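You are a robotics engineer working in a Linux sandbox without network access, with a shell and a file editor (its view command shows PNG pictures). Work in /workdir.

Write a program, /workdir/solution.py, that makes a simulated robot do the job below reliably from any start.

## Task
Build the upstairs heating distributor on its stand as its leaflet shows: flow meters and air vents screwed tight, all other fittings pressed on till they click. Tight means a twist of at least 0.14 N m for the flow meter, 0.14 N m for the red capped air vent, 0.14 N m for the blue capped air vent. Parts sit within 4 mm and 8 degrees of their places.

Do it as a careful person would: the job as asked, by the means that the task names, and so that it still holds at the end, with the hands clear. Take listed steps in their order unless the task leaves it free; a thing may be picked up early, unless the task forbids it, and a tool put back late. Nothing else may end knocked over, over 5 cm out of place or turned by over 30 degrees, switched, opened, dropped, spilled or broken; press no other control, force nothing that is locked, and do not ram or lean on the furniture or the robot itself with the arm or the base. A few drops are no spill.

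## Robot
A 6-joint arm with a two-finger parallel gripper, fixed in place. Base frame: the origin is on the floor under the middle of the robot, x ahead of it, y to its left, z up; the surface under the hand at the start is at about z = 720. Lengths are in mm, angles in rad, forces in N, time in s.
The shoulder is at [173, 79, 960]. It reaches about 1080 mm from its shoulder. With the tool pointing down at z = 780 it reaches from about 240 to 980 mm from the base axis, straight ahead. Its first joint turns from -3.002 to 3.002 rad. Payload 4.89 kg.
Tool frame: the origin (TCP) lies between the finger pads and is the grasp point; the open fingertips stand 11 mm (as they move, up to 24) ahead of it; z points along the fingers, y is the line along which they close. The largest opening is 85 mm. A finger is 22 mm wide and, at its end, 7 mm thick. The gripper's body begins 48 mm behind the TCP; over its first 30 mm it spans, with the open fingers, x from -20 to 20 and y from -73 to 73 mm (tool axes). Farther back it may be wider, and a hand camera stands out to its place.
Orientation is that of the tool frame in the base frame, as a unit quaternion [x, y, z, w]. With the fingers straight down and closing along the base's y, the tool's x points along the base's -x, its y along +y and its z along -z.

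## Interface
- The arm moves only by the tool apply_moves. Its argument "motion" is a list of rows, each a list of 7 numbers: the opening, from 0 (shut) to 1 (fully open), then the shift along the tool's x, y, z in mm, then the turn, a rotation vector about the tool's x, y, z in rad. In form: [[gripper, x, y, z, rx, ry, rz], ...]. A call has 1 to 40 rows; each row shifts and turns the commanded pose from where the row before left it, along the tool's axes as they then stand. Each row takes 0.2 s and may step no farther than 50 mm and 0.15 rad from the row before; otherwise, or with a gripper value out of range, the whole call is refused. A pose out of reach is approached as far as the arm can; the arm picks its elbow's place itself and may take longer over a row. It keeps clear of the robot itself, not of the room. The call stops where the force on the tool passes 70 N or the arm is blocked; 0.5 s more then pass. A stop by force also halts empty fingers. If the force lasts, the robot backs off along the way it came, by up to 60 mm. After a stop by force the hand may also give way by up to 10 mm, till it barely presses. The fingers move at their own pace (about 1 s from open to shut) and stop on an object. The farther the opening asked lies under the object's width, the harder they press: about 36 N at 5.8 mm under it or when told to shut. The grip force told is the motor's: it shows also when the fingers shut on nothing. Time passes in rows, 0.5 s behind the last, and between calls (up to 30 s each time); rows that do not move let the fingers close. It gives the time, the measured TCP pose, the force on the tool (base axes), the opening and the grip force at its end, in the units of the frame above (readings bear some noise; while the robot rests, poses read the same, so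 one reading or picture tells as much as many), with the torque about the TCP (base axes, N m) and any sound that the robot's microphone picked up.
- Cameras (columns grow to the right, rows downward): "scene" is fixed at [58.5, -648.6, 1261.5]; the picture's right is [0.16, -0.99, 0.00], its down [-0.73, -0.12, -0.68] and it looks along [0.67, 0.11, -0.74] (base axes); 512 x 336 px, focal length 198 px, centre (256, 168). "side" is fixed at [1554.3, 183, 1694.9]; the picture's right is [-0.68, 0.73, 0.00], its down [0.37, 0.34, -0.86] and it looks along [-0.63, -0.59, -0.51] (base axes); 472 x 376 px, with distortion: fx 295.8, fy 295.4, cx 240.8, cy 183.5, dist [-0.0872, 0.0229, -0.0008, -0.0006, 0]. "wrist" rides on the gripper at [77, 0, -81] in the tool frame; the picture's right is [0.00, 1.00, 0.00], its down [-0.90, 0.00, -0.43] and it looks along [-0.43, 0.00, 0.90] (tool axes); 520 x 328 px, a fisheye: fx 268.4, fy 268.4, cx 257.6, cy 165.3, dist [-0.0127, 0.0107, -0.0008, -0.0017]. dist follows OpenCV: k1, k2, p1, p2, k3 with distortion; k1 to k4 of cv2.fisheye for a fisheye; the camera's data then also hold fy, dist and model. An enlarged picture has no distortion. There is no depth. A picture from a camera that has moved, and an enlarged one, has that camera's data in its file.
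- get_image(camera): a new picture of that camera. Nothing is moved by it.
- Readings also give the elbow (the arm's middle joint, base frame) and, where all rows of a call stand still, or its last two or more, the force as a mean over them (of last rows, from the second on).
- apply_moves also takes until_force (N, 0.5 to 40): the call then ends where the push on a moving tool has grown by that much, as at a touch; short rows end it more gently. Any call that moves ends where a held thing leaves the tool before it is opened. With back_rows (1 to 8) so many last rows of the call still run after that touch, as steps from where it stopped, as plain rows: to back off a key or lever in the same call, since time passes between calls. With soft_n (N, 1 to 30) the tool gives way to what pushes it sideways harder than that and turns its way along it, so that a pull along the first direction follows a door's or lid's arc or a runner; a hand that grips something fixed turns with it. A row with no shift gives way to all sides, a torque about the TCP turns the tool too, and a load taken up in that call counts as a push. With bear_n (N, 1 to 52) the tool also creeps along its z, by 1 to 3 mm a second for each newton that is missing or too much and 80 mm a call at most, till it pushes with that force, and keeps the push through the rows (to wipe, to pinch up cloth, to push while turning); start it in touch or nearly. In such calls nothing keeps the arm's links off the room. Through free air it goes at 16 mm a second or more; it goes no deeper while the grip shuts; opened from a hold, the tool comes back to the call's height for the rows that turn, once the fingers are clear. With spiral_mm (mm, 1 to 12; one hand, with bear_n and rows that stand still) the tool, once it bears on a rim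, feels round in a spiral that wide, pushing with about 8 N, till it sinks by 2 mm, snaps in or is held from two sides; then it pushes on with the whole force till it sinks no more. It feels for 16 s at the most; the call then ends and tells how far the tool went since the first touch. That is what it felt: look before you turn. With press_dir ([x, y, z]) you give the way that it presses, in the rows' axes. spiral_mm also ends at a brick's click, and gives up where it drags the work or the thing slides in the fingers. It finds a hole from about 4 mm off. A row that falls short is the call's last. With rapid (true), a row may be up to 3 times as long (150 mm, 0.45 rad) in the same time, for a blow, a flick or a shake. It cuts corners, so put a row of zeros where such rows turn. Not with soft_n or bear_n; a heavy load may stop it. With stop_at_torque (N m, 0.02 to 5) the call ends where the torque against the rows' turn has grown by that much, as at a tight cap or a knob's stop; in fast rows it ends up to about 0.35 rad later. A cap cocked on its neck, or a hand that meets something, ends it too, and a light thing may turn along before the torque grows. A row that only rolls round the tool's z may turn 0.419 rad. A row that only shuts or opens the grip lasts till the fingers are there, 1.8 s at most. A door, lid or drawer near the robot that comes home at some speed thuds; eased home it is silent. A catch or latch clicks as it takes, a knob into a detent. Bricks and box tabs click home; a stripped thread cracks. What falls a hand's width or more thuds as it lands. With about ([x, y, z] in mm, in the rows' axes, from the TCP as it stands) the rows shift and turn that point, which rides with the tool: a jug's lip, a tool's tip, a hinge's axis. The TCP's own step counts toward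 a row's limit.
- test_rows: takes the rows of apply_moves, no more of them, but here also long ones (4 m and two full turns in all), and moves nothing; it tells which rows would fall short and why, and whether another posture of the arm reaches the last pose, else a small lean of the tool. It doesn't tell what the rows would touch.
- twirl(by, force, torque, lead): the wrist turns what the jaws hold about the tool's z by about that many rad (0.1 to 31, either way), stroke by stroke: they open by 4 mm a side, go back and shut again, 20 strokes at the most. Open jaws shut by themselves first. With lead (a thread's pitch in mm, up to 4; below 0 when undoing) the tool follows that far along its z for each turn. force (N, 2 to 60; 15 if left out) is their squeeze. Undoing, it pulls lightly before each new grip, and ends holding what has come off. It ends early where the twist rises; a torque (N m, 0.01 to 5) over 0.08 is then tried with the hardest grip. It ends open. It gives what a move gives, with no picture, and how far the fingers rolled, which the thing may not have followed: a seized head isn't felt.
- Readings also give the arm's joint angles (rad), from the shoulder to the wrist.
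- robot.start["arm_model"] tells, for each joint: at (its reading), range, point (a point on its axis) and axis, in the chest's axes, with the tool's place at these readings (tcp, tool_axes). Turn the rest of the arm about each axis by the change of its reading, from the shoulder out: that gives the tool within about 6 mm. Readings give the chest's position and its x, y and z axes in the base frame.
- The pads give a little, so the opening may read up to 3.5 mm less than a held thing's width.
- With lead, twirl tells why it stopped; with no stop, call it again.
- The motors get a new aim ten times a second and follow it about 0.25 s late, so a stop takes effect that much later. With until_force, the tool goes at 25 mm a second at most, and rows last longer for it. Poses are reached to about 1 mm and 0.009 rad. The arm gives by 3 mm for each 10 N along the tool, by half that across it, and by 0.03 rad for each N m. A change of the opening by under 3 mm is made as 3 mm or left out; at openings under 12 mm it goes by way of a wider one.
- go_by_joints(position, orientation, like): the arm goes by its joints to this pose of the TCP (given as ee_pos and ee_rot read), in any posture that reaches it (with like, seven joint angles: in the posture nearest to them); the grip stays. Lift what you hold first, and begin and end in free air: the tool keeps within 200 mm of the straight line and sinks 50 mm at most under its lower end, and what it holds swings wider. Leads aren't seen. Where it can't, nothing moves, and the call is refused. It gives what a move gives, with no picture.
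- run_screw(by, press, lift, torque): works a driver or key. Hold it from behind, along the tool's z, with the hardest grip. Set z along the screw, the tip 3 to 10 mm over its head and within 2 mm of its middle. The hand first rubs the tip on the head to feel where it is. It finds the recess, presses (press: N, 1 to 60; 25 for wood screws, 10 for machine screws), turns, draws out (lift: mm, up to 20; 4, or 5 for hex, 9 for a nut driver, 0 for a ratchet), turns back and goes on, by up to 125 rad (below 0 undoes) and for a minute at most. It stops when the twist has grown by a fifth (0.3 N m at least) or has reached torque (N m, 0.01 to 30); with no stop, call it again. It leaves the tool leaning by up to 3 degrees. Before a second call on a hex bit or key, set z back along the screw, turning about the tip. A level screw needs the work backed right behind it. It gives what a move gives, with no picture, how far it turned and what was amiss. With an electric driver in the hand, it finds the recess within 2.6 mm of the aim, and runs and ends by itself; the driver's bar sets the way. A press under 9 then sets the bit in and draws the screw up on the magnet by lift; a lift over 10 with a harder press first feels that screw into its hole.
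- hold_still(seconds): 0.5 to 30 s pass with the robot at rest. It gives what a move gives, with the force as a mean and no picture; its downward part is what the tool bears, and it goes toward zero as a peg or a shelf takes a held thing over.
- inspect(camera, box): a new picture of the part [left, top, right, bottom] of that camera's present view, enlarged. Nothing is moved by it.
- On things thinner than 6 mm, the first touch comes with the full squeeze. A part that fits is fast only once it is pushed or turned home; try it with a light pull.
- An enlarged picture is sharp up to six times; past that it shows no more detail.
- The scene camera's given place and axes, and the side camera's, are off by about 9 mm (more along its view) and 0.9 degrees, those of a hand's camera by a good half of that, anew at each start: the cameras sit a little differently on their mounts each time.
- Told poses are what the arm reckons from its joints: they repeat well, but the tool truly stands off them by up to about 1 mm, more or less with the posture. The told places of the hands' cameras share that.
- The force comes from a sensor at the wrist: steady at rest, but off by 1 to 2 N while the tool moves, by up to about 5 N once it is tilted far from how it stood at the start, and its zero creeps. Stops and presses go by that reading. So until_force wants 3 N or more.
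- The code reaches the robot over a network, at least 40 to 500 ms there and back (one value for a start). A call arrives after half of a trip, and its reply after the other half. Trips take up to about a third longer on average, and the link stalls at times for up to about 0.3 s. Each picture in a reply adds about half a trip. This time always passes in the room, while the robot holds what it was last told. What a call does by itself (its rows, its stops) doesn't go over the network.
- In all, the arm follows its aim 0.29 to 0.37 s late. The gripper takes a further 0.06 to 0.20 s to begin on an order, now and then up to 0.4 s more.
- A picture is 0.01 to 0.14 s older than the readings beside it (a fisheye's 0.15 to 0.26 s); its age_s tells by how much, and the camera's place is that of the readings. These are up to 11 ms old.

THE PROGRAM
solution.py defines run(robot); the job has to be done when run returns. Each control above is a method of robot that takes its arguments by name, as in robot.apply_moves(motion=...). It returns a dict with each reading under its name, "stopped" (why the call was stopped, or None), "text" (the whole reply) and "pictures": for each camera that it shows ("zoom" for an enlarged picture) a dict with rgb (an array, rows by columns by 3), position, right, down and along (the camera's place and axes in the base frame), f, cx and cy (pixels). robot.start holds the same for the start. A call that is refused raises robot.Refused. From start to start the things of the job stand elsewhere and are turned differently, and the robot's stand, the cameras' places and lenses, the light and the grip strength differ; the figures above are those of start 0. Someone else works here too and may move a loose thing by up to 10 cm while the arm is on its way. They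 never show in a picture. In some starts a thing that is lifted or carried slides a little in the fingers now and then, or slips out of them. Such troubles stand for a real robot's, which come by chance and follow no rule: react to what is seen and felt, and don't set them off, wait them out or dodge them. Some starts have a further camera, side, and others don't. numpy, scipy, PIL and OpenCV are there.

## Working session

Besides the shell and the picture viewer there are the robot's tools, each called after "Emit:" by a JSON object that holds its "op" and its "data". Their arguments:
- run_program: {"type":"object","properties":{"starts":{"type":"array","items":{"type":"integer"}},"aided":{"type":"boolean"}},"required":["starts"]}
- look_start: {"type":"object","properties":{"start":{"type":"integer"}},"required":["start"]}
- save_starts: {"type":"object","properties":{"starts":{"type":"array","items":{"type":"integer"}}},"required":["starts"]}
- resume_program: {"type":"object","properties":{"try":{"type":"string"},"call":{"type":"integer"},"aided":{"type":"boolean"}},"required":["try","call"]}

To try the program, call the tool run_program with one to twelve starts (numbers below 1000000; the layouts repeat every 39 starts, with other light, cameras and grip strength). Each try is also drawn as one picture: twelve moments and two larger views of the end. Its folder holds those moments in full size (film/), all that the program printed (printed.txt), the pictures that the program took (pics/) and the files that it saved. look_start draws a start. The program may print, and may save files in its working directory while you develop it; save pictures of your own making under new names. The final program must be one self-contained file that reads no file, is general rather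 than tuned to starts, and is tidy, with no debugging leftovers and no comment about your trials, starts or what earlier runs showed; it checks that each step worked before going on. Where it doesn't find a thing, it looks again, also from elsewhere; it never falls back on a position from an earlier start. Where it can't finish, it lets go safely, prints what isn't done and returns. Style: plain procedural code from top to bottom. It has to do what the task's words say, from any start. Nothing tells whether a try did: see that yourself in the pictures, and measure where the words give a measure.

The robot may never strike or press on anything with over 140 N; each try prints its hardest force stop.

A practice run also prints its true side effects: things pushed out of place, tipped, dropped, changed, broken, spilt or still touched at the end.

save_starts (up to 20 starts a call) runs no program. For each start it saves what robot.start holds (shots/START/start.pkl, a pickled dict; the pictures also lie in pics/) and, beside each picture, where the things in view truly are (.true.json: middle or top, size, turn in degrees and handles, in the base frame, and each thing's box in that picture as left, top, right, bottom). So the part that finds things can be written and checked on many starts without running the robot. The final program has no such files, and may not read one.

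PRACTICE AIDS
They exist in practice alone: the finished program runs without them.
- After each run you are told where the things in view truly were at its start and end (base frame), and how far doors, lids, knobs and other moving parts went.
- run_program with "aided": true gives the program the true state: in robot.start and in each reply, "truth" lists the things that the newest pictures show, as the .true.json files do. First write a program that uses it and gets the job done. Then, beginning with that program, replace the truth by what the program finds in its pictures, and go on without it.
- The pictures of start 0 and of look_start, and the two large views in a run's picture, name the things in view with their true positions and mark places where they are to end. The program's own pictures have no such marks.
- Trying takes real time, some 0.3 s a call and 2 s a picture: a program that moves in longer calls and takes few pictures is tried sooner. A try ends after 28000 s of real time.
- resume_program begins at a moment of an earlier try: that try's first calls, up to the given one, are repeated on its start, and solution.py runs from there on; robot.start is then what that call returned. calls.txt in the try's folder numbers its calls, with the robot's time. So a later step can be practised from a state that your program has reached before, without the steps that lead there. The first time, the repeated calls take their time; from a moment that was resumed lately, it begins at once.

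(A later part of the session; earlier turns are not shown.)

```bash
cd /workdir && cat src/f_find.py src/g_work.py
```

```text
# ------------------------------------------------------------------------------------------------ finding things

ON_SEAT = .25       # the least match of a fitting that stands on its seat


def rise():
    """Lifts the hand high over the table."""
    posture = posture_of(S.aim)
    posture[2] += max(0, TOP + 480 - S.aim[2, 3])
    posture[1] = min(posture[1], np.sqrt(800 ** 2 - posture[2] ** 2))
    sweep(tool_at(posture))


def find_stand():
    """Looks down for the stand, first where the hand is, then from over other parts of the table that it has seen."""
    facing, seen = np.arctan2(*(S.aim[:3, 3] - SHOULDER)[1::-1]), []
    for share, reach in ((.5, 600), (.25, 600), (.75, 600), (.5, 600), (.3, 800), (.7, 800), (.5, 800)):
        below, S.tint = frame(*SHOULDER[:2], TOP, facing), None
        view = view_from(*placed(below, [(560, 0, 600), (reach, 0, 0)]), facing + np.pi, 225)
        S.stand = spot_stand(view)
        if S.stand is not None:
            return
        plane = plane_under(view)
        x, y, _ = (plane[bare_table(view, plane)] - SHOULDER).T
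        seen += list(np.arctan2(y, x)[abs(np.hypot(x, y) - 660) < 120])
        facing = np.quantile(seen or [facing], share)
    raise RuntimeError('the stand is nowhere to be seen')


def scan():
    """Two rows of overlapping views of the whole table, and some of the stand."""
    stations = [((x, -110, 500), (x, -110, 0), -90, 170) for x in range(-420, 481, 150)]
    stations += [((x, 170, 520), (x, 170, 0), 90, 190) for x in range(480, -421, -150)]
    stations += [((x, y, 440), (-20, -70, 20), heading, 135)
                 for x, y, heading in ((-150, -70, 90), (0, 60, 45), (150, -70, 0), (0, -200, 45), (-60, -40, 180))]
    yaw = np.arctan2(S.stand[1, 0], S.stand[0, 0])
    rise()
    return [view_from(*placed(S.stand, [eye, target]), yaw + heading * DEG, half) for eye, target, heading, half in stations]


def spot_missing(views, wary=False):
    """Gives poses to the missing parts that the views show, and takes their outlines off the map of clutter."""
    missing = [part for part in S.parts if part.pose is None]
    for part in missing:
        if family(part.kind) == 'bar':
            part.pose = spot_bar(part.kind, views)
    spot_fittings(views, wary)
    for part in missing:
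        if part.pose is not None:
            near = (gap_to(height_map(solids_of(SHAPES[part.kind], part.pose)) > 0) < 12) & (S.clutter < 75)
            if family(part.kind) == 'bar':
                S.clutter[near] = S.clutter[near].clip(0, 25)
                near = (abs(placed(inv(part.pose), S.grid)[..., :2] - (-35, 0)) < (45, 40)).all(-1) & (S.clutter < 75)
            S.clutter[near] = 0
            S.bare |= near & S.table
    S.clutter = np.where(S.clutter < 70, cv2.morphologyEx(S.clutter, cv2.MORPH_OPEN, np.ones((5, 5), np.uint8)), S.clutter)


def survey():
    rise()
    find_stand()
    views = scan()
    if calibrate(views) > 1.5:
        raise RuntimeError('the views do not agree with each other')
    S.stand = fit([evidence(view, STAND, S.stand, [], 25) for view in views[-5:]], STAND, S.stand, 2, .1)[0]
    lay_grid()
    map_clutter(views)
    spot_missing(views)


def search(part):
    """Looks for a missing part: round the place where it was last seen, from several sides, then all over the table."""
    if part.last_seen is not None:
        ground, views, part.last_seen = np.r_[part.last_seen[:2], TOP + 20], [], None
        for distance, slant, turn in ((380, 0, 0), (330, 25, 90), (300, 25, 90), (260, 38, 90)):
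            views.append(look_at(ground, distance, 165, S.aim @ frame(yaw=turn * DEG), slant))
            if len(views) > 1:
                spot_missing(views, True)
            if part.pose is not None:
                return
        for seat in SEATS[2:]:
            if seat[0] == part.kind and not is_filled(seat) and norm((seat_pose(seat)[:3, 3] - ground)[:2]) < 40:
                pose, match = match_on_seat(part, seat_pose(seat), views)
                if match > ON_SEAT:
                    part.pose = pose
                    return
    spot_missing(scan())


def recheck(part, like):
    """Looks closely at a loose part and corrects its pose. Gives the view, or None if the part isn't there."""
    rough, part.last_seen, bar = part.pose, middle(part), family(part.kind) == 'bar'
    view = look_at(placed(rough, [(0, 0, 34)])[0], 240, 165, like) if bar else look_at(middle(part), 200, 120, like)
    if bar:
        pose, match = fit_bar(part.kind, rough, [view], (0, 1, 5))
        seen = match > .2
    elif part.last_seen[2] > TOP + 50:
        pose, match = match_on_seat(part, rough, [view])
        seen = match > ON_SEAT
    else:
        match = match_part(part.kind, placed(rough, [anchor_of(part.kind)])[0], [view], known_solids(part),
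                           np.arccos(rough[2, 2].clip(-1, 1)))
        pose, seen = match.pose, match.trust > 2.6
    if not seen:
        S.refuted.append(part.last_seen)
        part.pose = None
        return None
    part.pose = along_needle(part.kind, pose, [view])
    return view


def confirm(part, views):
    """Refines a part's pose with a last view from over it. Raises if that doesn't show it."""
    shape = SHAPES[part.kind]
    if family(part.kind) == 'bar':
        pose = fit_bar(part.kind, part.pose, views, (0, 1, 2, 4, 5))[0]
        match = fit_bar(part.kind, pose, views[-1:], ())[1]
    else:
        patches = [evidence(view, shape, part.pose, known_solids(part), 15) for view in views]
        pose = fit(patches, shape, part.pose, .7, .1)[0]
        match = quality(patches[-1:], shape, pose)[0]
    if match < .15:
        raise RuntimeError(f'the {part.kind} is no longer where it was')
    part.pose = along_needle(part.kind, pose, views)


def measure_bar(bar, seat):
    """Measures the pose of a bar on the stand, and tells whether it lies right down in its cradles."""
    point = placed(seat, [(0, 0, 34)])[0]
    views = [look_at(point, 220, 150, S.stand @ frame(yaw=yaw) @ DOWN) for yaw in (np.pi / 2, -np.pi / 2)]
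    bar.pose, match = fit_bar(bar.kind, seat, views, (0, 1, 2, 4, 5))
    off = inv(seat) @ bar.pose
    if match < .2:
        bar.pose, bar.last_seen = None, point
    elif (abs(off[:3, 3]) < 4.5).all() and abs(off[2, 0]) < 2 * DEG:
        bar.pose = fit_bar(bar.kind, seat, views, (0, 1, 5))[0]
        return True
    return False


# ------------------------------------------------------------------------------------------------------ handling

THREAD_PITCH, THREAD_TURN, TIGHT = 2, 18.5, .2      # mm, rad from the first bite to the stop, N m
RIM = 9.5                                           # a fitting that stops higher over its seat is on the stud's rim


def take(move, view):
    """Comes down over a part, shuts the fingers on it and lifts it."""
    part, grasp = move.part, move.grasp
    S.opening = grasp.width + grasp.spare
    travel(backed_off(part.pose @ grasp.pose, STANDOFF))
    confirm(part, [view, picture(165 if family(part.kind) == 'bar' else 130)])
    goal = part.pose @ grasp.pose
    if norm(turn_between(S.aim, goal)) > .4:
        raise RuntimeError(f'the {part.kind} is not turned as it seemed')
    sweep(backed_off(goal, STANDOFF - 10))
    if lower(goal, 7, 3) > 2.5:
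        raise RuntimeError(f'a finger met something beside the {part.kind}')
    grip(grasp.width - 8)
    if not grasp.width - 4.5 < S.width < grasp.width + 2.5:
        grip(max(S.width + 8, grasp.width + grasp.spare))
        raise RuntimeError(f'the fingers did not shut on the {part.kind} as they should')
    missed = (inv(S.tool) @ goal)[:3, 3]
    S.held, S.hold = part, frame(missed[0], 0, missed[2]) @ inv(grasp.pose)
    back_off(STANDOFF)


def let_go(pose):
    """Opens the fingers, leaves the load at a pose and rises."""
    S.held.pose, S.held = pose, None
    grip(S.width + 10)
    back_off(STANDOFF)


def bring(goal):
    """Carries the load over a pose and tells where the tool has to go to put it there."""
    travel(backed_off(goal @ inv(S.hold), 45 if family(S.held.kind) == 'bar' else 30))
    S.heard = ''
    return goal @ inv(S.hold)


def set_down(pose):
    """Puts the load down on the table."""
    goal = bring(pose)
    if lower(goal, 4, 6, 5) > 7 and lower(goal, 8, 6, 5) > 7 and pose is not S.held.pose:
        raise RuntimeError(f'something lies where the {S.held.kind} was to go')
    let_go(pose)


def lay_in(bar, seat):
    """Lowers a bar into its cradles. Where a collar catches on a cradle, it tries again a little farther along."""
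    goal = bring(seat)
    for along in (0, 1.6, -1.6, 3.2, -3.2, 0):
        shifted = frame(*along * seat[:3, 0]) @ goal
        if S.reply['stopped']:
            back_off(15)
            sweep(backed_off(shifted, height_over(goal)))
        if lower(shifted, 10, 10, 12) < 3.5:
            break
    let_go(seat)
    bar.fitted = measure_bar(bar, seat)
    if not bar.fitted:
        raise RuntimeError(f'the {bar.kind} does not lie right in its cradles')


def rake(part):
    """Draws a fitting nearer with the bar in the hand, if there is a clear stroke. It then has to be found again."""
    map_room(part)
    stroke = best_stroke(part, S.hold)
    if stroke.cost < np.inf:
        travel(backed_off(stroke.tools[0], STANDOFF))
        if lower(stroke.tools[0], 6, 6) < 3:
            part.pose, part.last_seen = None, stroke.end
            follow(in_steps(posture_of(stroke.tools), 5, .1), until_force=6)
            sweep(frame(*8 * unit((stroke.tools[0] - stroke.tools[-1])[:3, 3])) @ S.aim)
        back_off(STANDOFF)


def clicked():
    return max(S.heard.rfind('snap'), S.heard.rfind('click')) > S.heard.rfind('pop')


def find_stud(goal):
    """Lowers the load onto its stud, feeling round if it stops on the rim. Gives the tool's goal as it was felt."""
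    if lower(goal, 10, 15, 3) < RIM or clicked():
        return goal
    follow(np.array([S.aim] * 3), bear_n=10, spiral_mm=5, press_dir=(-UP @ S.aim[:3, :3]).tolist())
    if height_over(goal) > RIM + 1 and not clicked():
        raise RuntimeError(f'the {S.held.kind} did not find its stud')
    return backed_off(S.tool, -height_over(goal))


def push_home(part, seat):
    """Pushes with the shut fingertips on the top of a fitting that sits on its seat."""
    top = placed(seat, [(0, 0, 16 if family(part.kind) == 'handle' else 2 * MIDDLE[part.kind][2])])[0]
    goal = frame(*top - S.aim[:3, 3]) @ S.aim @ frame(z=-finger_reach(0))
    grip(0)
    sweep(backed_off(goal, 20))
    lower(goal, 38, 8, 18)
    back_off(STANDOFF)


def press_on(part, seat):
    """Presses the load onto its seat till it clicks; with the fingertips if it slides in the grip first."""
    goal = bring(seat)
    if part.kind != 'clip':
        goal = find_stud(goal)
    if not clicked():
        if S.reply['stopped']:
            back_off(3)
        if lower(goal, 26, 6, 11) > 7 and not clicked():
            raise RuntimeError(f'the {part.kind} does not go down on its seat')
    let_go(seat)
    if not clicked():
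        push_home(part, seat)
    part.fitted = clicked()
    if not part.fitted:
        raise RuntimeError(f'the {part.kind} did not click')


def twirl(by):
    """Turns the fitting on its thread. Tells whether the twist has grown till it is tight."""
    note(S.robot.twirl(by=by, force=15, torque=TIGHT, lead=THREAD_PITCH * np.sign(by)))
    S.opening = S.width
    return 'torque asked for' in (S.reply['stopped'] or '')


def screw_on(part, seat):
    """Sets the load on its thread and turns it till it is tight. One that binds early is turned back off."""
    goal, wide = find_stud(bring(seat)), S.width + 10
    S.held, part.pose, rolled = None, seat, 0
    for by in (3, 31, 31):
        tight = twirl(by)
        rolled += S.reply['fingers rolled']
        if tight:
            break
        S.opening = max(S.width, wide)
        height = goal[2, 3] + max(THREAD_TURN - rolled, 0) * THREAD_PITCH / (2 * np.pi)
        move_freely(np.array([S.aim, backed_off(S.aim, height - S.aim[2, 3])]))
    part.fitted = tight and rolled > .6 * THREAD_TURN
    if tight and not part.fitted:
        twirl(-rolled - 2)
        grip(wide)
    back_off(STANDOFF)
    if not part.fitted:
        raise RuntimeError(f'the {part.kind} did not screw down')


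def carry_out(move, view):
    kind = family(move.part.kind)
    take(move, view)
    if not move.final:
        set_down(move.goal)
    else:
        (lay_in if kind == 'bar' else screw_on if kind in SCREWED else press_on)(move.part, move.goal)


def move_part(part, seat, move):
    """Looks at a part, plans its move anew from what is seen, and makes it. Tells whether there was a way."""
    view = recheck(part, part.pose @ move.grasp.pose if move else None)
    move = view and plan(part, seat)
    if move:
        carry_out(move, view)
    return bool(move) or not view


def recover():
    """Gets the hand clear after a setback, and puts what it holds back where it was taken."""
    back_off(STANDOFF)
    if S.held:
        set_down(S.held.pose)


def mislaid():
    """The parts that have gone from where they were last seen and haven't been looked for yet."""
    return [part for part in S.parts if part.pose is None and part.last_seen is not None]


def make_room(part, radius):
    """Moves the nearest loose fitting round a part away. Tells whether there was one that could be moved."""
    others = sorted(loose_parts(), key=lambda other: norm(middle(other) - middle(part)))[1:]
    for other in [other for other in others if norm(middle(other) - middle(part)) < radius]:
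        move = plan(other)
        if move and move_part(other, None, move):
            return True
    return False


def advance(seat):
    """Does the next thing that it takes to fill a seat."""
    kind, pose = seat[0], seat_pose(seat)
    loose = [part for part in loose_parts() if part.kind == kind]
    if mislaid() or not loose:
        search((mislaid() + [part for part in S.parts if part.kind == kind and part.pose is None])[0])
        return
    options = [(part, plan(part, pose)) for part in loose]
    part, move = min(options, key=lambda option: option[1].cost if option[1] else np.inf)
    if not move_part(part, pose, move) and not make_room(part, 130):
        raise RuntimeError(f'the fingers find no way to the {kind}')


def draw_in():
    """Does the next thing that it takes to get all fittings within reach, with the return bar as a rake."""
    bar, seat = S.parts[1], SEATS[1]
    if mislaid() or not bar.fitted:
        advance(seat)
        return
    far = sorted(filter(out_of_reach, loose_parts()), key=lambda part: distance_out(middle(part)))
    if not recheck(far[0], None) or not out_of_reach(far[0]):
        return
    move = plan_raking(bar, far[0])
    if (move is None or move.cost > 8) and make_room(far[0], 170):
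        return
    move = move or next(filter(None, (plan_raking(bar, part) for part in far[1:])), None)
    if move is None:
        raise RuntimeError(f'the {far[0].kind} is out of reach')
    bar.fitted = False
    view = recheck(bar, bar.pose @ move.grasp.pose)
    if view:
        take(move, view)
        for part in far:
            rake(part)
        lay_in(bar, seat_pose(seat))


def persist(action, done, attempts):
    """Repeats an action till it is done, recovering from each setback. Tells whether it got done."""
    for _ in range(attempts):
        try:
            if S.upset:
                recover()
                S.upset = False
            if done():
                return True
            action()
        except (RuntimeError, S.robot.Refused) as setback:
            print(f'Setback: {setback}.')
            S.upset = True
            S.setbacks.append(S.heading_for)
    return done()


def clear_site():
    """Moves the loose fittings away that the distributor would hem in."""
    for part in loose_parts():
        persist(lambda: move_part(part, None, plan(part)), lambda: part.pose is None or not hemmed_in(part), 3)


def fill_seat(seat):
    if not persist(lambda: advance(seat), lambda: is_filled(seat), 16):
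        raise RuntimeError(f'the {seat[0]} could not be put on')


def assemble():
    clear_site()
    for seat in STEPS[0]:
        fill_seat(seat)
    persist(draw_in, lambda: S.parts[1].fitted and not mislaid() and not any(map(out_of_reach, loose_parts())), 20)
    fill_seat(SEATS[1])
    for step in STEPS[1:]:
        clear_site()
        for seat in step:
            fill_seat(seat)


def run(robot):
    S.robot, S.held, S.opening, S.heard, S.upset, S.setbacks = robot, None, 85, '', False, []
    S.tint, S.mount_fix, S.refuted = None, np.eye(4), []
    S.parts = [SimpleNamespace(kind=kind, pose=None, last_seen=None, fitted=False) for kind, _, _ in SEATS]
    note(robot.start)
    S.heading_for = S.tool
    try:
        survey()
        assemble()
    except RuntimeError as trouble:
        print(f'Not done: {trouble}.')
```

```bash
cd /workdir && cat dev/harness.py dev/build.py dev/tv.py dev/pv.py dev/ed.py; ls runs | tail -30; ls dev
```

```text
# ===== dev harness
import pickle, base64, zlib, os, sys, traceback
np.set_printoptions(precision=1, suppress=True, linewidth=200)
LOG = []; TRACE = open('trace.txt', 'w')
def tr(*a): print(*a, file=TRACE, flush=True)
PLAIN = ('hardest press of base, trunk or arm so far','stops so far','t','ee_pos','ee_rot','ft_force','torque','width','finger_force','joint angles','elbow','chest position','chest axes','mean force',"joints allow a turn about the tool's z of")
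class Spy:
    def __init__(s, robot): s.r, s.start, s.Refused, s.n = robot, robot.start, robot.Refused, OPT.get('call', 0)
    def __getattr__(s, name):
        def call(**kw):
            r = getattr(s.r, name)(**kw); s.n += 1
            who = [f.name for f in traceback.extract_stack()[:-1] if f.name not in ('follow','move_freely','call','run','_run','assemble','fill_seat','carry_out','wrapped','persist','<lambda>','advance','move_part') and f.filename.endswith('solution.py')]
            who = '/'.join(who[-3:])
            if 'truth' in r: S.truth = r['truth']
            if name == 'inspect':
                p = r['pictures']['zoom']
                state = dict(tool=S.tool, width=S.width, held=S.held and S.held.kind, hold=getattr(S, 'hold', None), fix=S.mount_fix, tint=S.tint, stand=getattr(S, 'stand', None), parts=[(q.kind, q.pose, q.fitted) for q in S.parts])
                LOG.append((s.n, who, {k: v for k, v in p.items() if k != 'rgb'}, cv2.imencode('.png', np.ascontiguousarray(p['rgb'], np.uint8))[1], r.get('truth'), state))
                tr(s.n, who, 'picture', truth_of(S.held.kind, S.tool @ S.hold, True) if S.held else '')
            else:
                extra = ['STOP' if 'changed by as much' in l else l[:260] for l in r['text'].split('\n') if l.split(':')[0] not in PLAIN and l]
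                tr(s.n, who, len(kw.get('motion', [])), {k: v for k, v in kw.items() if k not in ('motion', 'press_dir')} or '', 't', r['t'], r['ee_pos'], 'F', r['ft_force'], 'T', r['torque'], 'w', r['width'], *extra)
            return r
        return call
NAMES = {'clip':'saddle clip','meter':'flow meter','red vent':'red capped air vent','blue vent':'blue capped air vent','actuator':'valve actuator','red dial':'red dial thermometer','blue dial':'blue dial thermometer'}
def truth_of(kind, pose, tool=False):
    c = placed(pose, [MIDDLE[kind]])[0]
    tt = [x for x in getattr(S, 'truth', []) if x['name'] == NAMES.get(kind, kind) or ('handle' in kind and 'handle' in x['name'] and kind.split()[0] in x['name'])]
    if not tt: return f'{kind}: no truth'
    x = min(tt, key=lambda x: norm(c - x['centre'])); e = x['centre'] - c
    ax = pose[:3, 2] if abs(pose[2, 2]) < .7 else pose[:3, 0]
    return f"{kind}: truth-belief {e @ S.tool[:3, :3] if tool else e} yaw {x['yaw']} vs {np.degrees(np.arctan2(ax[1], ax[0])):.0f} tilt {x['tilt']} vs {np.degrees(np.arccos(pose[2, 2].clip(-1, 1))):.0f}"
def wrap(name, after=None, before=None):
    f = globals()[name]
    def wrapped(*a, **k):
        if before: before(*a)
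        r = f(*a, **k)
        if after: after(r, *a)
        return r
    globals()[name] = wrapped
def state():
    d = {k: v for k, v in vars(S).items() if k not in ('robot', 'room', 'heights', 'grid', 'reply', 'truth', 'filled', 'views')}
    d['clutter'] = S.clutter.round().astype(np.uint16)
    return zlib.compress(pickle.dumps(d))
def checkpoint(*a): open(f'state_{S.robot.n:04d}.bin', 'wb').write(state()); tr('=== checkpoint', S.robot.n, a[0][0] if a else '', 'cpu', round(time.process_time()), 'wall', round(time.time() - T0))
wrap('fill_seat', before=checkpoint)
wrap('recheck', after=lambda r, part, *a: tr('   recheck', r is not None, truth_of(part.kind, part.pose) if part.pose is not None else None))
wrap('measure_bar', after=lambda r, bar, seat: bar.pose is not None and tr('   bar', r, (inv(S.stand) @ bar.pose)[:3, 3], truth_of(bar.kind, bar.pose)))
wrap('search', after=lambda r, part: tr('!!! search', part.kind, part.pose is not None and (placed(inv(S.stand), [middle(part)])[0], truth_of(part.kind, part.pose))))
wrap('draw_in', before=checkpoint)
wrap('rake', before=lambda p: tr('--- rake', p.kind, placed(inv(S.stand), [middle(p)])[0], round(distance_out(middle(p)))), after=lambda r, p: tr('--- raked to', placed(inv(S.stand), [p.last_seen])[0], p.pose is None))
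wrap('lower', after=lambda r, *a: tr('   above', round(r, 1)))
wrap('carry_out', before=lambda m, view: tr('--- move', m.part.kind, 'final' if m.final else 'to spot', 'cost', round(m.cost, 1), 'w', m.grasp.width, m.grasp.spare, 'swing', round(m.grasp.swing / DEG), 'from', placed(inv(S.stand), [middle(m.part)])[0], 'to', (inv(S.stand) @ m.goal)[:3, 3]))
_print = print
def print(*a, **k):
    _print(*a, **k)
    if 'file' not in k: tr('!!!', *a)
_run = run; T0 = time.time()
def run(robot):
    spy = Spy(robot)
    try:
        if 'state' in OPT:
            d = pickle.loads(zlib.decompress(base64.b64decode(OPT['state']))); S.refuted = []; vars(S).update(d); S.robot = spy
            keep, stand = S.clutter.astype(np.float32), S.stand; S.stand = S.map_pose @ frame(650, 450); lay_grid(); S.clutter, S.stand = keep, stand
            note(robot.start, S.aim)
            exec(OPT.get('code', 'assemble()'), globals())
        else:
            exec(OPT.get('pre', ''), globals())
            _run(spy)
    except (Exception, SystemExit):
        print(traceback.format_exc()[-900:])
    finally:
        pickle.dump(LOG, open('log.pkl', 'wb'))
        print('filled', sum(p.fitted for p in S.parts), 't', S.reply['t'], 'cpu', round(time.process_time()), 'wall', round(time.time() - T0))
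# build.py [final] [state=FILE] [pre=CODE] [code=CODE]
import sys,glob,base64,re
src=''.join(open(f).read() for f in sorted(glob.glob('/workdir/src/*.py')))
if 'final' not in sys.argv:
    opt=dict(a.split('=',1) for a in sys.argv[1:])
    if 'state' in opt:
        opt['call']=int(re.search(r'state_(\d+)',opt['state']).group(1)); opt['state']=base64.b64encode(open(opt['state'],'rb').read()).decode()
    src+='\nOPT = '+repr(opt)+'\n'+open('/workdir/dev/harness.py').read()
compile(src,'solution.py','exec'); open('/workdir/solution.py','w').write(src); print(len(src.splitlines()),'lines')
# compact trace: tv.py folder [from] [to]
import sys,re
a=int(sys.argv[2]) if len(sys.argv)>2 else 0; b=int(sys.argv[3]) if len(sys.argv)>3 else 1e9; n=0; out=''
for l in open(sys.argv[1]+'/trace.txt'):
    l=re.sub(r' +',' ',l.rstrip()); m=re.match(r'(\d+) (\S+)',l)
    if m: n=int(m[1])
    if not a<=n<=b: continue
    l=re.sub(r' hardest press of base, trunk or arm so far: \d+ N| stops so far: \d+','',l).replace('stopped in row 3: it sank and bears again, or is held from two sides; the commanded pose is now the measured one','SANK').replace('truth-belief ','').replace('[ ','[').replace(' ]',']')
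    if l.startswith('==='): out+='\n='+l[14:].split(' cpu')[0]
    elif l.startswith('---'): out+=f'\n  {n} '+re.sub(r' -?[\d.]+\]',']',l[9:]).replace('cost ','c').replace('swing ','sw')
    elif l.startswith('!!!'): out+=f'\n  {n} '+l
    elif l.startswith(' recheck'): out+=(f' | rc{n} '+('' if 'True' in l else 'FALSE ')+(l.split(':')[-1] if 'truth' not in l else '')) if ('False' in l or '-v' in sys.argv) else ''
    elif l.startswith(' above'): out+=' ^'+l[7:]
    elif l.startswith(' bar'): out+='\n '+l[:4]+l[4:9]+l[l.index('['):].split(' yaw')[0]
    elif m:
        if 'bring/picture' in l and 'no truth' not in l: out+=' | hand'+l.split(':')[-1].replace(' vs ','/')
        if 'take/grip' in l: out+=' w'+l.split(' w ')[1]
        if 'heard' in l: out+=' '+l[l.index('heard'):][:40]
        if 'left' in l.split(' w ')[-1] : out+=f' [{n} {m[2]} LEFT]'
        if 'lead' in l: out+=f'\n     {n} twirl z'+re.search(r'([\d.]+)\] F',l)[1]+l.split(' w ')[1][:230]
        if 'spiral' in l: out+=' spiral'+l.split(' w ')[1].replace('the tool went since the first touch:','')
print(out)
# picture viewer: pv.py folder:call,call ...  [-o overlay] [-p paints] [c=cols] [s=scale]
import sys; sys.path.insert(0,'dev')
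from off import *
def get(folder,ns):
    out=[]
    for n,who,p,png,truth,st in pickle.load(open(folder+'/log.pkl','rb')):
        if ns(n,who):
            S.tool,S.width,S.tint,S.mount_fix=st['tool'],st['width'],st['tint'],st['fix']
            v=M.new_view(dict(p,rgb=cv2.imdecode(png,1))); v.n,v.who,v.truth,v.st=n,who,truth,st; out.append(v)
    return out
def restore(v):
    st=v.st; S.mount_fix,S.stand,S.tint,S.tool,S.held=st['fix'],st['stand'],st['tint'],st['tool'],None
    S.parts=[types.SimpleNamespace(kind=k,pose=p,fitted=f) for k,p,f in st['parts']]
if __name__=='__main__':
    ims=[]; o=dict(a.split('=') for a in sys.argv[1:] if '=' in a)
    for a in sys.argv[1:]:
        if ':' not in a: continue
        f,ns=a.split(':'); ns=[int(x) for x in ns.split(',')]
        for v in get('runs/'+f.replace('s','_start'),lambda n,w:n in ns):
            restore(v); im=v.rgb[...,::-1].copy()
            if '-o' in sys.argv:
                overlay(v,M.known_solids(),im)
                if v.st['held']: overlay(v,M.solids_of(M.SHAPES[v.st['held']],v.tool@v.st['hold']),im,(255,0,255))
            cv2.putText(im,f'{f}:{v.n}',(5,20),0,.7,(255,255,0),2); ims.append(im)
            if '-p' in sys.argv: ims.append(paintim(v))
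    montage(ims,int(o.get('c',3)),'view/a.png',float(o.get('s',1)))
def sub(f,a,b):
    f='/workdir/src/'+f; s=open(f).read(); assert a in s,(f,a); open(f,'w').write(s.replace(a,b,1))
def swap(f,name,new):
    "replaces a top-level function"
    import re
    f='/workdir/src/'+f; s=open(f).read(); m=re.search(r'^def '+name+r'\(.*?(?=^\S|\Z)',s,re.S|re.M); m2=re.search(r'^def '+name+r'\([^\n]*\n(?:(?:[ ][^\n]*)?\n)*',s,re.M)
    assert m2,name; old=m2[0]; tail=old[len(old.rstrip('\n')):]; open(f,'w').write(s.replace(old,(new.strip('\n')+tail) if new else '',1))
015_start6
015_start9
016_start3
017_start0
017_start2
017_start3
017_start4
017_start6
017_start9
018_start0
019_start0
019_start13
019_start2
019_start3
019_start8
019_start9
020_start0
020_start18
020_start2
020_start4
020_start8
021_start13
022_start17
022_start20
022_start21
022_start23
022_start29
022_start30
022_start35
022_start37
ba.py
build.py
ed.py
harness.py
lay.py
mont.py
off.py
pv.py
rect.py
reg.sh
survey_main.py
t1.py
t10.py
t2.py
t3.py
t4.py
t5.py
t6.py
t7.py
t8.py
t9.py
tile.py
tt.py
tv.py
x0.py
```

```bash
cd /workdir && python dev/build.py
```

```text
1697 lines
```

Emit:
{"op": "run_program", "data": {"starts": [0,2,3,13,20,23], "aided": true}}

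```text
start 0: the program ran to its end; ended at 2013 s after 580 calls; force stops 0; side effects: none; picture: runs/023_start0/film.png
truly, at the start (base frame, mm): flow bar middle [490.0, -372.0, 750.0], turned -135.0 degrees; return bar middle [445.0, -327.0, 750.0], turned -135.0 degrees; saddle clip middle [963.0, -417.0, 731.0], turned 85.0 degrees; saddle clip middle [695.0, -262.0, 731.0], turned 60.0 degrees; saddle clip middle [807.0, -136.0, 731.0], turned 30.0 degrees; saddle clip middle [656.0, -148.0, 731.0], turned -117.0 degrees; flow meter middle [431.0, -638.0, 733.0], turned 122.0 degrees; flow meter middle [438.0, -840.0, 733.0], turned 52.0 degrees; flow meter middle [258.0, -533.0, 733.0], turned -52.0 degrees; flow meter middle [314.0, -863.0, 733.0], turned -97.0 degrees; red capped air vent middle [334.0, -771.0, 735.0], turned 165.0 degrees; blue capped air vent middle [748.0, -78.0, 735.0], turned -161.0 degrees; valve actuator middle [515.0, -713.0, 740.0], turned 95.0 degrees; valve actuator middle [229.0, -783.0, 740.0], turned -26.0 degrees; valve actuator middle [601.0, -624.0, 740.0], turned 24.0 degrees; valve actuator middle [254.0, -628.0, 740.0], turned -104.0 degrees
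truly, at the end (base frame, mm): flow bar middle [628.0, -510.0, 800.0], turned -135.0 degrees; return bar middle [565.0, -446.0, 767.0], turned -135.0 degrees; saddle clip middle [523.0, -615.0, 810.0], turned 45.0 degrees; saddle clip middle [686.0, -453.0, 810.0], turned 45.0 degrees; saddle clip middle [622.0, -389.0, 777.0], turned 45.0 degrees; saddle clip middle [460.0, -552.0, 777.0], turned -135.0 degrees; flow meter middle [658.0, -480.0, 846.0], turned -120.0 degrees; flow meter middle [551.0, -586.0, 846.0], turned -159.0 degrees; flow meter middle [622.0, -516.0, 846.0], turned -143.0 degrees; flow meter middle [587.0, -551.0, 846.0], turned 156.0 degrees; red capped air vent middle [493.0, -644.0, 842.0], turned 51.0 degrees; blue capped air vent middle [430.0, -581.0, 809.0], turned 94.0 degrees; valve actuator middle [488.0, -523.0, 810.0], turned -148.0 degrees; valve actuator middle [523.0, -488.0, 810.0], turned -161.0 degrees; valve actuator middle [594.0, -417.0, 810.0], turned 170.0 degrees; valve actuator middle [559.0, -452.0, 810.0], turned 114.0 degrees
Setback: the blue vent left the fingers.
Setback: the actuator left the fingers.
filled 20 t 2012.5 cpu 122 wall 1532

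start 2: the program ran to its end; ended at 2341 s after 680 calls; force stops 1, the hardest at 70 N; side effects: none; picture: runs/023_start2/film.png
truly, at the start (base frame, mm): flow bar middle [677.0, -512.0, 750.0], turned 45.0 degrees; return bar middle [721.0, -556.0, 750.0], turned 45.0 degrees; saddle clip middle [483.0, -740.0, 731.0], turned 17.0 degrees; saddle clip middle [448.0, -557.0, 731.0], turned -154.0 degrees; saddle clip middle [341.0, -461.0, 731.0], turned -146.0 degrees; saddle clip middle [317.0, -639.0, 731.0], turned 82.0 degrees; flow meter middle [960.0, -266.0, 733.0], turned 157.0 degrees; flow meter middle [947.0, -380.0, 733.0], turned -134.0 degrees; flow meter middle [960.0, -129.0, 733.0], turned -143.0 degrees; flow meter middle [850.0, -181.0, 733.0], turned -6.0 degrees; red capped air vent middle [646.0, -117.0, 735.0], turned 36.0 degrees; blue capped air vent middle [263.0, -552.0, 735.0], turned 82.0 degrees; valve actuator middle [758.0, -102.0, 740.0], turned -68.0 degrees; valve actuator middle [723.0, 1.0, 740.0], turned -87.0 degrees; valve actuator middle [885.0, -345.0, 740.0], turned 17.0 degrees; valve actuator middle [734.0, -235.0, 740.0], turned 126.0 degrees
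truly, at the end (base frame, mm): flow bar middle [539.0, -374.0, 800.0], turned 45.0 degrees; return bar middle [602.0, -438.0, 767.0], turned 45.0 degrees; saddle clip middle [707.0, -332.0, 777.0], turned 45.0 degrees; saddle clip middle [545.0, -495.0, 777.0], turned -135.0 degrees; saddle clip middle [644.0, -269.0, 810.0], turned -135.0 degrees; saddle clip middle [481.0, -431.0, 810.0], turned 45.0 degrees; flow meter middle [580.0, -332.0, 846.0], turned 44.0 degrees; flow meter middle [615.0, -297.0, 846.0], turned 158.0 degrees; flow meter middle [509.0, -403.0, 846.0], turned 38.0 degrees; flow meter middle [545.0, -368.0, 846.0], turned 44.0 degrees; red capped air vent middle [673.0, -238.0, 842.0], turned -121.0 degrees; blue capped air vent middle [736.0, -303.0, 809.0], turned -9.0 degrees; valve actuator middle [573.0, -467.0, 810.0], turned 23.0 degrees; valve actuator middle [608.0, -432.0, 810.0], turned 81.0 degrees; valve actuator middle [643.0, -396.0, 810.0], turned -117.0 degrees; valve actuator middle [678.0, -361.0, 810.0], turned 78.0 degrees
Setback: the clip did not click.
Setback: the clip did not click.
Setback: the fingers did not shut on the clip as they should.
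Setback: the clip did not click.
Setback: the fingers did not shut on the clip as they should.
Setback: the fingers did not shut on the clip as they should.
filled 20 t 2340.8 cpu 149 wall 1923

start 3: the program ran to its end; ended at 2203 s after 643 calls; force stops 0; side effects: none; picture: runs/023_start3/film.png
truly, at the start (base frame, mm): flow bar middle [641.0, -547.0, 750.0], turned 45.0 degrees; return bar middle [686.0, -592.0, 750.0], turned 45.0 degrees; saddle clip middle [449.0, -363.0, 731.0], turned 177.0 degrees; saddle clip middle [425.0, -779.0, 731.0], turned -11.0 degrees; saddle clip middle [94.0, -576.0, 731.0], turned 70.0 degrees; saddle clip middle [314.0, -494.0, 731.0], turned 180.0 degrees; flow meter middle [839.0, -8.0, 733.0], turned 0.0 degrees; flow meter middle [969.0, -270.0, 733.0], turned -47.0 degrees; flow meter middle [607.0, -141.0, 733.0], turned -64.0 degrees; flow meter middle [915.0, -396.0, 733.0], turned -75.0 degrees; red capped air vent middle [521.0, -270.0, 735.0], turned 137.0 degrees; blue capped air vent middle [403.0, -673.0, 735.0], turned 139.0 degrees; valve actuator middle [657.0, -230.0, 740.0], turned -40.0 degrees; valve actuator middle [829.0, -271.0, 740.0], turned 86.0 degrees; valve actuator middle [735.0, -193.0, 740.0], turned 14.0 degrees; valve actuator middle [876.0, -207.0, 740.0], turned -104.0 degrees
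truly, at the end (base frame, mm): flow bar middle [503.0, -409.0, 800.0], turned 45.0 degrees; return bar middle [566.0, -473.0, 767.0], turned 45.0 degrees; saddle clip middle [608.0, -304.0, 810.0], turned -136.0 degrees; saddle clip middle [672.0, -368.0, 777.0], turned 45.0 degrees; saddle clip middle [446.0, -467.0, 810.0], turned 44.0 degrees; saddle clip middle [509.0, -530.0, 777.0], turned -135.0 degrees; flow meter middle [509.0, -403.0, 846.0], turned 35.0 degrees; flow meter middle [544.0, -367.0, 846.0], turned 93.0 degrees; flow meter middle [473.0, -438.0, 846.0], turned -96.0 degrees; flow meter middle [579.0, -332.0, 846.0], turned 120.0 degrees; red capped air vent middle [637.0, -274.0, 842.0], turned 36.0 degrees; blue capped air vent middle [700.0, -338.0, 809.0], turned -111.0 degrees; valve actuator middle [643.0, -396.0, 810.0], turned 69.0 degrees; valve actuator middle [607.0, -432.0, 810.0], turned -114.0 degrees; valve actuator middle [537.0, -503.0, 810.0], turned 88.0 degrees; valve actuator middle [572.0, -467.0, 810.0], turned 32.0 degrees
Setback: the clip did not click.
Setback: the meter left the fingers.
Setback: the meter left the fingers.
Setback: the actuator left the fingers.
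filled 20 t 2203.2 cpu 139 wall 1868

start 13: the program ran to its end; ended at 2128 s after 674 calls; force stops 0; side effects: none; picture: runs/023_start13/film.png
truly, at the start (base frame, mm): flow bar middle [747.0, -441.0, 750.0], turned 45.0 degrees; return bar middle [792.0, -486.0, 750.0], turned 45.0 degrees; saddle clip middle [553.0, -531.0, 731.0], turned -147.0 degrees; saddle clip middle [487.0, -602.0, 731.0], turned 48.0 degrees; saddle clip middle [510.0, -455.0, 731.0], turned -90.0 degrees; saddle clip middle [436.0, -377.0, 731.0], turned -166.0 degrees; flow meter middle [801.0, -27.0, 733.0], turned 147.0 degrees; flow meter middle [826.0, -169.0, 733.0], turned 88.0 degrees; flow meter middle [850.0, -99.0, 733.0], turned -178.0 degrees; flow meter middle [863.0, -235.0, 733.0], turned -116.0 degrees; red capped air vent middle [893.0, 21.0, 735.0], turned -69.0 degrees; blue capped air vent middle [654.0, -700.0, 735.0], turned 153.0 degrees; valve actuator middle [1022.0, -236.0, 740.0], turned 52.0 degrees; valve actuator middle [970.0, -300.0, 740.0], turned 58.0 degrees; valve actuator middle [997.0, -50.0, 740.0], turned 69.0 degrees; valve actuator middle [1089.0, -176.0, 740.0], turned -93.0 degrees
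truly, at the end (base frame, mm): flow bar middle [608.0, -303.0, 800.0], turned 45.0 degrees; return bar middle [673.0, -366.0, 767.0], turned 45.0 degrees; saddle clip middle [615.0, -424.0, 777.0], turned -135.0 degrees; saddle clip middle [778.0, -261.0, 777.0], turned 45.0 degrees; saddle clip middle [552.0, -361.0, 810.0], turned -135.0 degrees; saddle clip middle [714.0, -198.0, 810.0], turned -135.0 degrees; flow meter middle [650.0, -262.0, 846.0], turned -85.0 degrees; flow meter middle [614.0, -297.0, 846.0], turned -130.0 degrees; flow meter middle [579.0, -333.0, 846.0], turned 83.0 degrees; flow meter middle [685.0, -226.0, 846.0], turned 91.0 degrees; red capped air vent middle [743.0, -168.0, 842.0], turned 108.0 degrees; blue capped air vent middle [808.0, -231.0, 809.0], turned 68.0 degrees; valve actuator middle [644.0, -395.0, 810.0], turned 57.0 degrees; valve actuator middle [714.0, -324.0, 810.0], turned -128.0 degrees; valve actuator middle [679.0, -360.0, 810.0], turned -85.0 degrees; valve actuator middle [750.0, -289.0, 810.0], turned 92.0 degrees
Setback: a finger met something beside the clip.
Setback: a finger met something beside the clip.
Setback: a finger met something beside the clip.
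Setback: a finger met something beside the clip.
Setback: a finger met something beside the clip.
filled 20 t 2127.5 cpu 166 wall 1809

start 20: the program ran to its end; ended at 256 s after 130 calls; force stops 0; side effects: none; picture: runs/023_start20/film.png
truly, at the start (base frame, mm): flow bar middle [748.0, -512.0, 750.0], turned 45.0 degrees; return bar middle [792.0, -556.0, 750.0], turned 45.0 degrees; saddle clip middle [441.0, -747.0, 731.0], turned -49.0 degrees; saddle clip middle [457.0, -553.0, 731.0], turned 162.0 degrees; saddle clip middle [577.0, -594.0, 731.0], turned 95.0 degrees; saddle clip middle [592.0, -757.0, 731.0], turned -85.0 degrees; flow meter middle [899.0, -283.0, 733.0], turned 100.0 degrees; flow meter middle [743.0, -69.0, 733.0], turned 80.0 degrees; flow meter middle [893.0, -94.0, 733.0], turned -175.0 degrees; flow meter middle [1021.0, -410.0, 733.0], turned -53.0 degrees; red capped air vent middle [1017.0, -294.0, 735.0], turned -146.0 degrees; blue capped air vent middle [504.0, -783.0, 735.0], turned -62.0 degrees; valve actuator middle [771.0, -152.0, 740.0], turned 34.0 degrees; valve actuator middle [815.0, 12.0, 740.0], turned -20.0 degrees; valve actuator middle [1002.0, -104.0, 740.0], turned -81.0 degrees; valve actuator middle [1043.0, -194.0, 740.0], turned -12.0 degrees
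truly, at the end (base frame, mm): flow bar middle [609.0, -373.0, 800.0], turned 45.0 degrees; return bar middle [792.0, -556.0, 750.0], turned 45.0 degrees; saddle clip middle [441.0, -747.0, 731.0], turned -49.0 degrees; saddle clip middle [457.0, -553.0, 731.0], turned 162.0 degrees; saddle clip middle [358.0, -558.0, 731.0], turned 30.0 degrees; saddle clip middle [592.0, -757.0, 731.0], turned -85.0 degrees; flow meter middle [899.0, -283.0, 733.0], turned 100.0 degrees; flow meter middle [743.0, -69.0, 733.0], turned 80.0 degrees; flow meter middle [893.0, -94.0, 733.0], turned -175.0 degrees; flow meter middle [1021.0, -410.0, 733.0], turned -53.0 degrees; red capped air vent middle [1017.0, -294.0, 735.0], turned -146.0 degrees; blue capped air vent middle [504.0, -783.0, 735.0], turned -62.0 degrees; valve actuator middle [771.0, -152.0, 740.0], turned 34.0 degrees; valve actuator middle [815.0, 12.0, 740.0], turned -20.0 degrees; valve actuator middle [1002.0, -104.0, 740.0], turned -81.0 degrees; valve actuator middle [1043.0, -194.0, 740.0], turned -12.0 degrees
Setback: the fingers find no way to the return bar.
Setback: the fingers find no way to the return bar.
Setback: the fingers find no way to the return bar.
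Setback: the fingers find no way to the return bar.
Setback: the fingers find no way to the return bar.
Setback: the fingers find no way to the return bar.
Setback: the fingers find no way to the return bar.
Setback: the fingers find no way to the return bar.
Setback: the fingers find no way to the return bar.
Setback: the fingers find no way to the return bar.
Setback: the fingers find no way to the return bar.
Setback: the fingers find no way to the return bar.
Setback: the fingers find no way to the return bar.
Setback: the fingers find no way to the return bar.
Setback: the fingers find no way to the return bar.
Setback: the fingers find no way to the return bar.
Not done: the return bar could not be put on.
filled 1 t 255.5 cpu 48 wall 283

start 23: the program ran to its end; ended at 2312 s after 692 calls; force stops 0; side effects: none; picture: runs/023_start23/film.png
truly, at the start (base frame, mm): flow bar middle [747.0, -441.0, 750.0], turned 45.0 degrees; return bar middle [792.0, -486.0, 750.0], turned 45.0 degrees; saddle clip middle [424.0, -605.0, 731.0], turned -136.0 degrees; saddle clip middle [491.0, -513.0, 731.0], turned 162.0 degrees; saddle clip middle [480.0, -410.0, 731.0], turned -141.0 degrees; saddle clip middle [370.0, -548.0, 731.0], turned 50.0 degrees; flow meter middle [782.0, -105.0, 733.0], turned -126.0 degrees; flow meter middle [655.0, -101.0, 733.0], turned 146.0 degrees; flow meter middle [991.0, -204.0, 733.0], turned 84.0 degrees; flow meter middle [877.0, -180.0, 733.0], turned 29.0 degrees; red capped air vent middle [820.0, 15.0, 735.0], turned -79.0 degrees; blue capped air vent middle [524.0, -647.0, 735.0], turned 58.0 degrees; valve actuator middle [754.0, -42.0, 740.0], turned 74.0 degrees; valve actuator middle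 [939.0, 64.0, 740.0], turned -156.0 degrees; valve actuator middle [1070.0, -148.0, 740.0], turned 132.0 degrees; valve actuator middle [898.0, -80.0, 740.0], turned -151.0 degrees
truly, at the end (base frame, mm): flow bar middle [610.0, -302.0, 800.0], turned 45.0 degrees; return bar middle [673.0, -367.0, 767.0], turned 45.0 degrees; saddle clip middle [552.0, -361.0, 810.0], turned -135.0 degrees; saddle clip middle [714.0, -198.0, 810.0], turned -135.0 degrees; saddle clip middle [615.0, -424.0, 777.0], turned -135.0 degrees; saddle clip middle [778.0, -262.0, 777.0], turned 45.0 degrees; flow meter middle [687.0, -226.0, 846.0], turned -22.0 degrees; flow meter middle [580.0, -331.0, 846.0], turned -109.0 degrees; flow meter middle [651.0, -261.0, 846.0], turned -89.0 degrees; flow meter middle [616.0, -296.0, 846.0], turned -102.0 degrees; red capped air vent middle [745.0, -168.0, 842.0], turned -74.0 degrees; blue capped air vent middle [807.0, -231.0, 809.0], turned -136.0 degrees; valve actuator middle [644.0, -396.0, 810.0], turned -87.0 degrees; valve actuator middle [679.0, -361.0, 810.0], turned -90.0 degrees; valve actuator middle [714.0, -325.0, 810.0], turned -74.0 degrees; valve actuator middle [749.0, -290.0, 810.0], turned 78.0 degrees
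Setback: the clip did not click.
Setback: the meter left the fingers.
Setback: the actuator left the fingers.
Setback: the blue handle left the fingers.
filled 20 t 2311.4 cpu 144 wall 1879
```

```bash
cd /workdir; python dev/tv.py runs/023_start2 0 260 | cut -c1-330; python dev/tv.py runs/023_start20 | cut -c1-200 | head -20
```

```text
  45 clip to spot c14.7 w 55 9 sw0 from [-225.9 -21.2] to [-320. 50.] ^-0.3 w54.5 ^0.0
  57 blue dial to spot c13.0 w 37.5 16 sw0 from [-232.6 43.9] to [-20. 140.] ^0.5 w38.0 ^-0.2
= 67 flow bar
  69 flow bar final c0.4 w 32 16 sw0 from [-33.5 -150.4] to [-0. 45.] ^0.2 w32.0 ^1.4
  bar True[-0.1 44. 62.] flow bar: [-0.1 0.4 -3.5]
= 83 return bar
  85 return bar final c0.0 w 32 16 sw0 from [-33. -213.8] to [0. -45.] ^-0.5 w32.0 ^-0.0
  bar True[-0.5 -45. 29.5] return bar: [0.4 -0. -4.]
= 99
= 101 return bar
= 101 clip
  103 clip final c3.0 w 55 16 sw0 from [-320.9 49.9] to [-114.5 -45.7] ^-0.6 w54.5 heard: snap ^-2.0
= 113 clip
  115 clip final c3.0 w 55 16 sw0 from [-331. -177.5] to [113.5 -44.3] ^-0.1 w54.5 heard: snap ^-1.3
= 125 clip
  127 clip final c3.2 w 55 16 sw0 from [-378. 11.5] to [-114.1 43.8] ^-0.8 w54.5 heard: snap ^-2.7
= 137 clip
  139 clip final c8.5 w 55 16 sw15 from [-234.8 122.8] to [113.9 44.2] ^0.1 w54.5 ^0.2 ^1.2
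  153 !!! Setback: the clip did not click.
  156 clip final c5.1 w 55 16 sw0 from [113.8 45.1] to [113.9 44.2] ^-0.4 w54.5 ^-2.1 ^4.6
  170 !!! Setback: the clip did not click.
  173 clip final c6.1 w 55 16 sw7 from [114.3 43.5] to [113.9 44.2] ^0.3 w58.9 w71.2
  179 !!! Setback: the fingers did not shut on the clip as they should.
  182 clip final c12.0 w 55 16 sw0 from [116.4 43.5] to [113.9 44.2] ^-0.6 w54.5 ^-3.1 ^3.0
  196 !!! Setback: the clip did not click.
  199 clip final c12.1 w 55 16 sw7 from [116.1 46.4] to [113.9 44.2] ^-0.1 w58.0 w71.2
  205 !!! Setback: the fingers did not shut on the clip as they should. | rc208 FALSE  recheck False None
  216 !!! search clip (array([113.2, 43.5, 89.5]), 'clip: [-0.8 -0.1 3.5] yaw -135.0 vs 45 tilt 11 vs 0')
  218 clip final c12.2 w 55 16 sw15 from [114.3 44.2] to [113.9 44.2] ^0.0 w57.6 w71.2
  224 !!! Setback: the fingers did not shut on the clip as they should.
  227 clip final c18.0 w 55 16 sw0 from [115.8 45.] to [113.9 44.2] ^-0.7 w54.5 heard: snap ^-9.6
= 237 blue vent
  239 blue vent to spot c31.3 w 30 16 sw90 from [-355.2 111.6] to [-306.9 100.4] ^0.6 w29.6 ^-0.2
  251 blue vent to spot c14.7 w 30 16 sw45 from [-331.3 106.9] to [-330. 110.] ^-0.0 w29.6 ^-1.3

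  45 clip to spot c13.0 w 55 16 sw7 from [-212.7 -87.9] to [-340. 90.] ^0.6 w54.3 ^0.1
  57 blue handle to spot c69.4 w 16 9 sw120 from [-109.5 111.8] to [-391.5 168.5] ^-0.4 w17.6 ^-0.1
= 67 flow bar
  69 flow bar final c0.2 w 32 16 sw15 from [-34. -150.8] to [-0. 45.] ^-0.2 w31.9 ^0.7
  bar True[0.2 44.9 62.] flow bar: [0.8 -0.3 -3.5]
= 83 return bar
  85 !!! Setback: the fingers find no way to the return bar.
  88 !!! Setback: the fingers find no way to the return bar.
  91 !!! Setback: the fingers find no way to the return bar.
  94 !!! Setback: the fingers find no way to the return bar.
  97 !!! Setback: the fingers find no way to the return bar.
  100 !!! Setback: the fingers find no way to the return bar.
  103 !!! Setback: the fingers find no way to the return bar.
  106 !!! Setback: the fingers find no way to the return bar.
  109 !!! Setback: the fingers find no way to the return bar.
  112 !!! Setback: the fingers find no way to the return bar.
  115 !!! Setback: the fingers find no way to the return bar.
  118 !!! Setback: the fingers find no way to the return bar.
  121 !!! Setback: the fingers find no way to the return bar.
```

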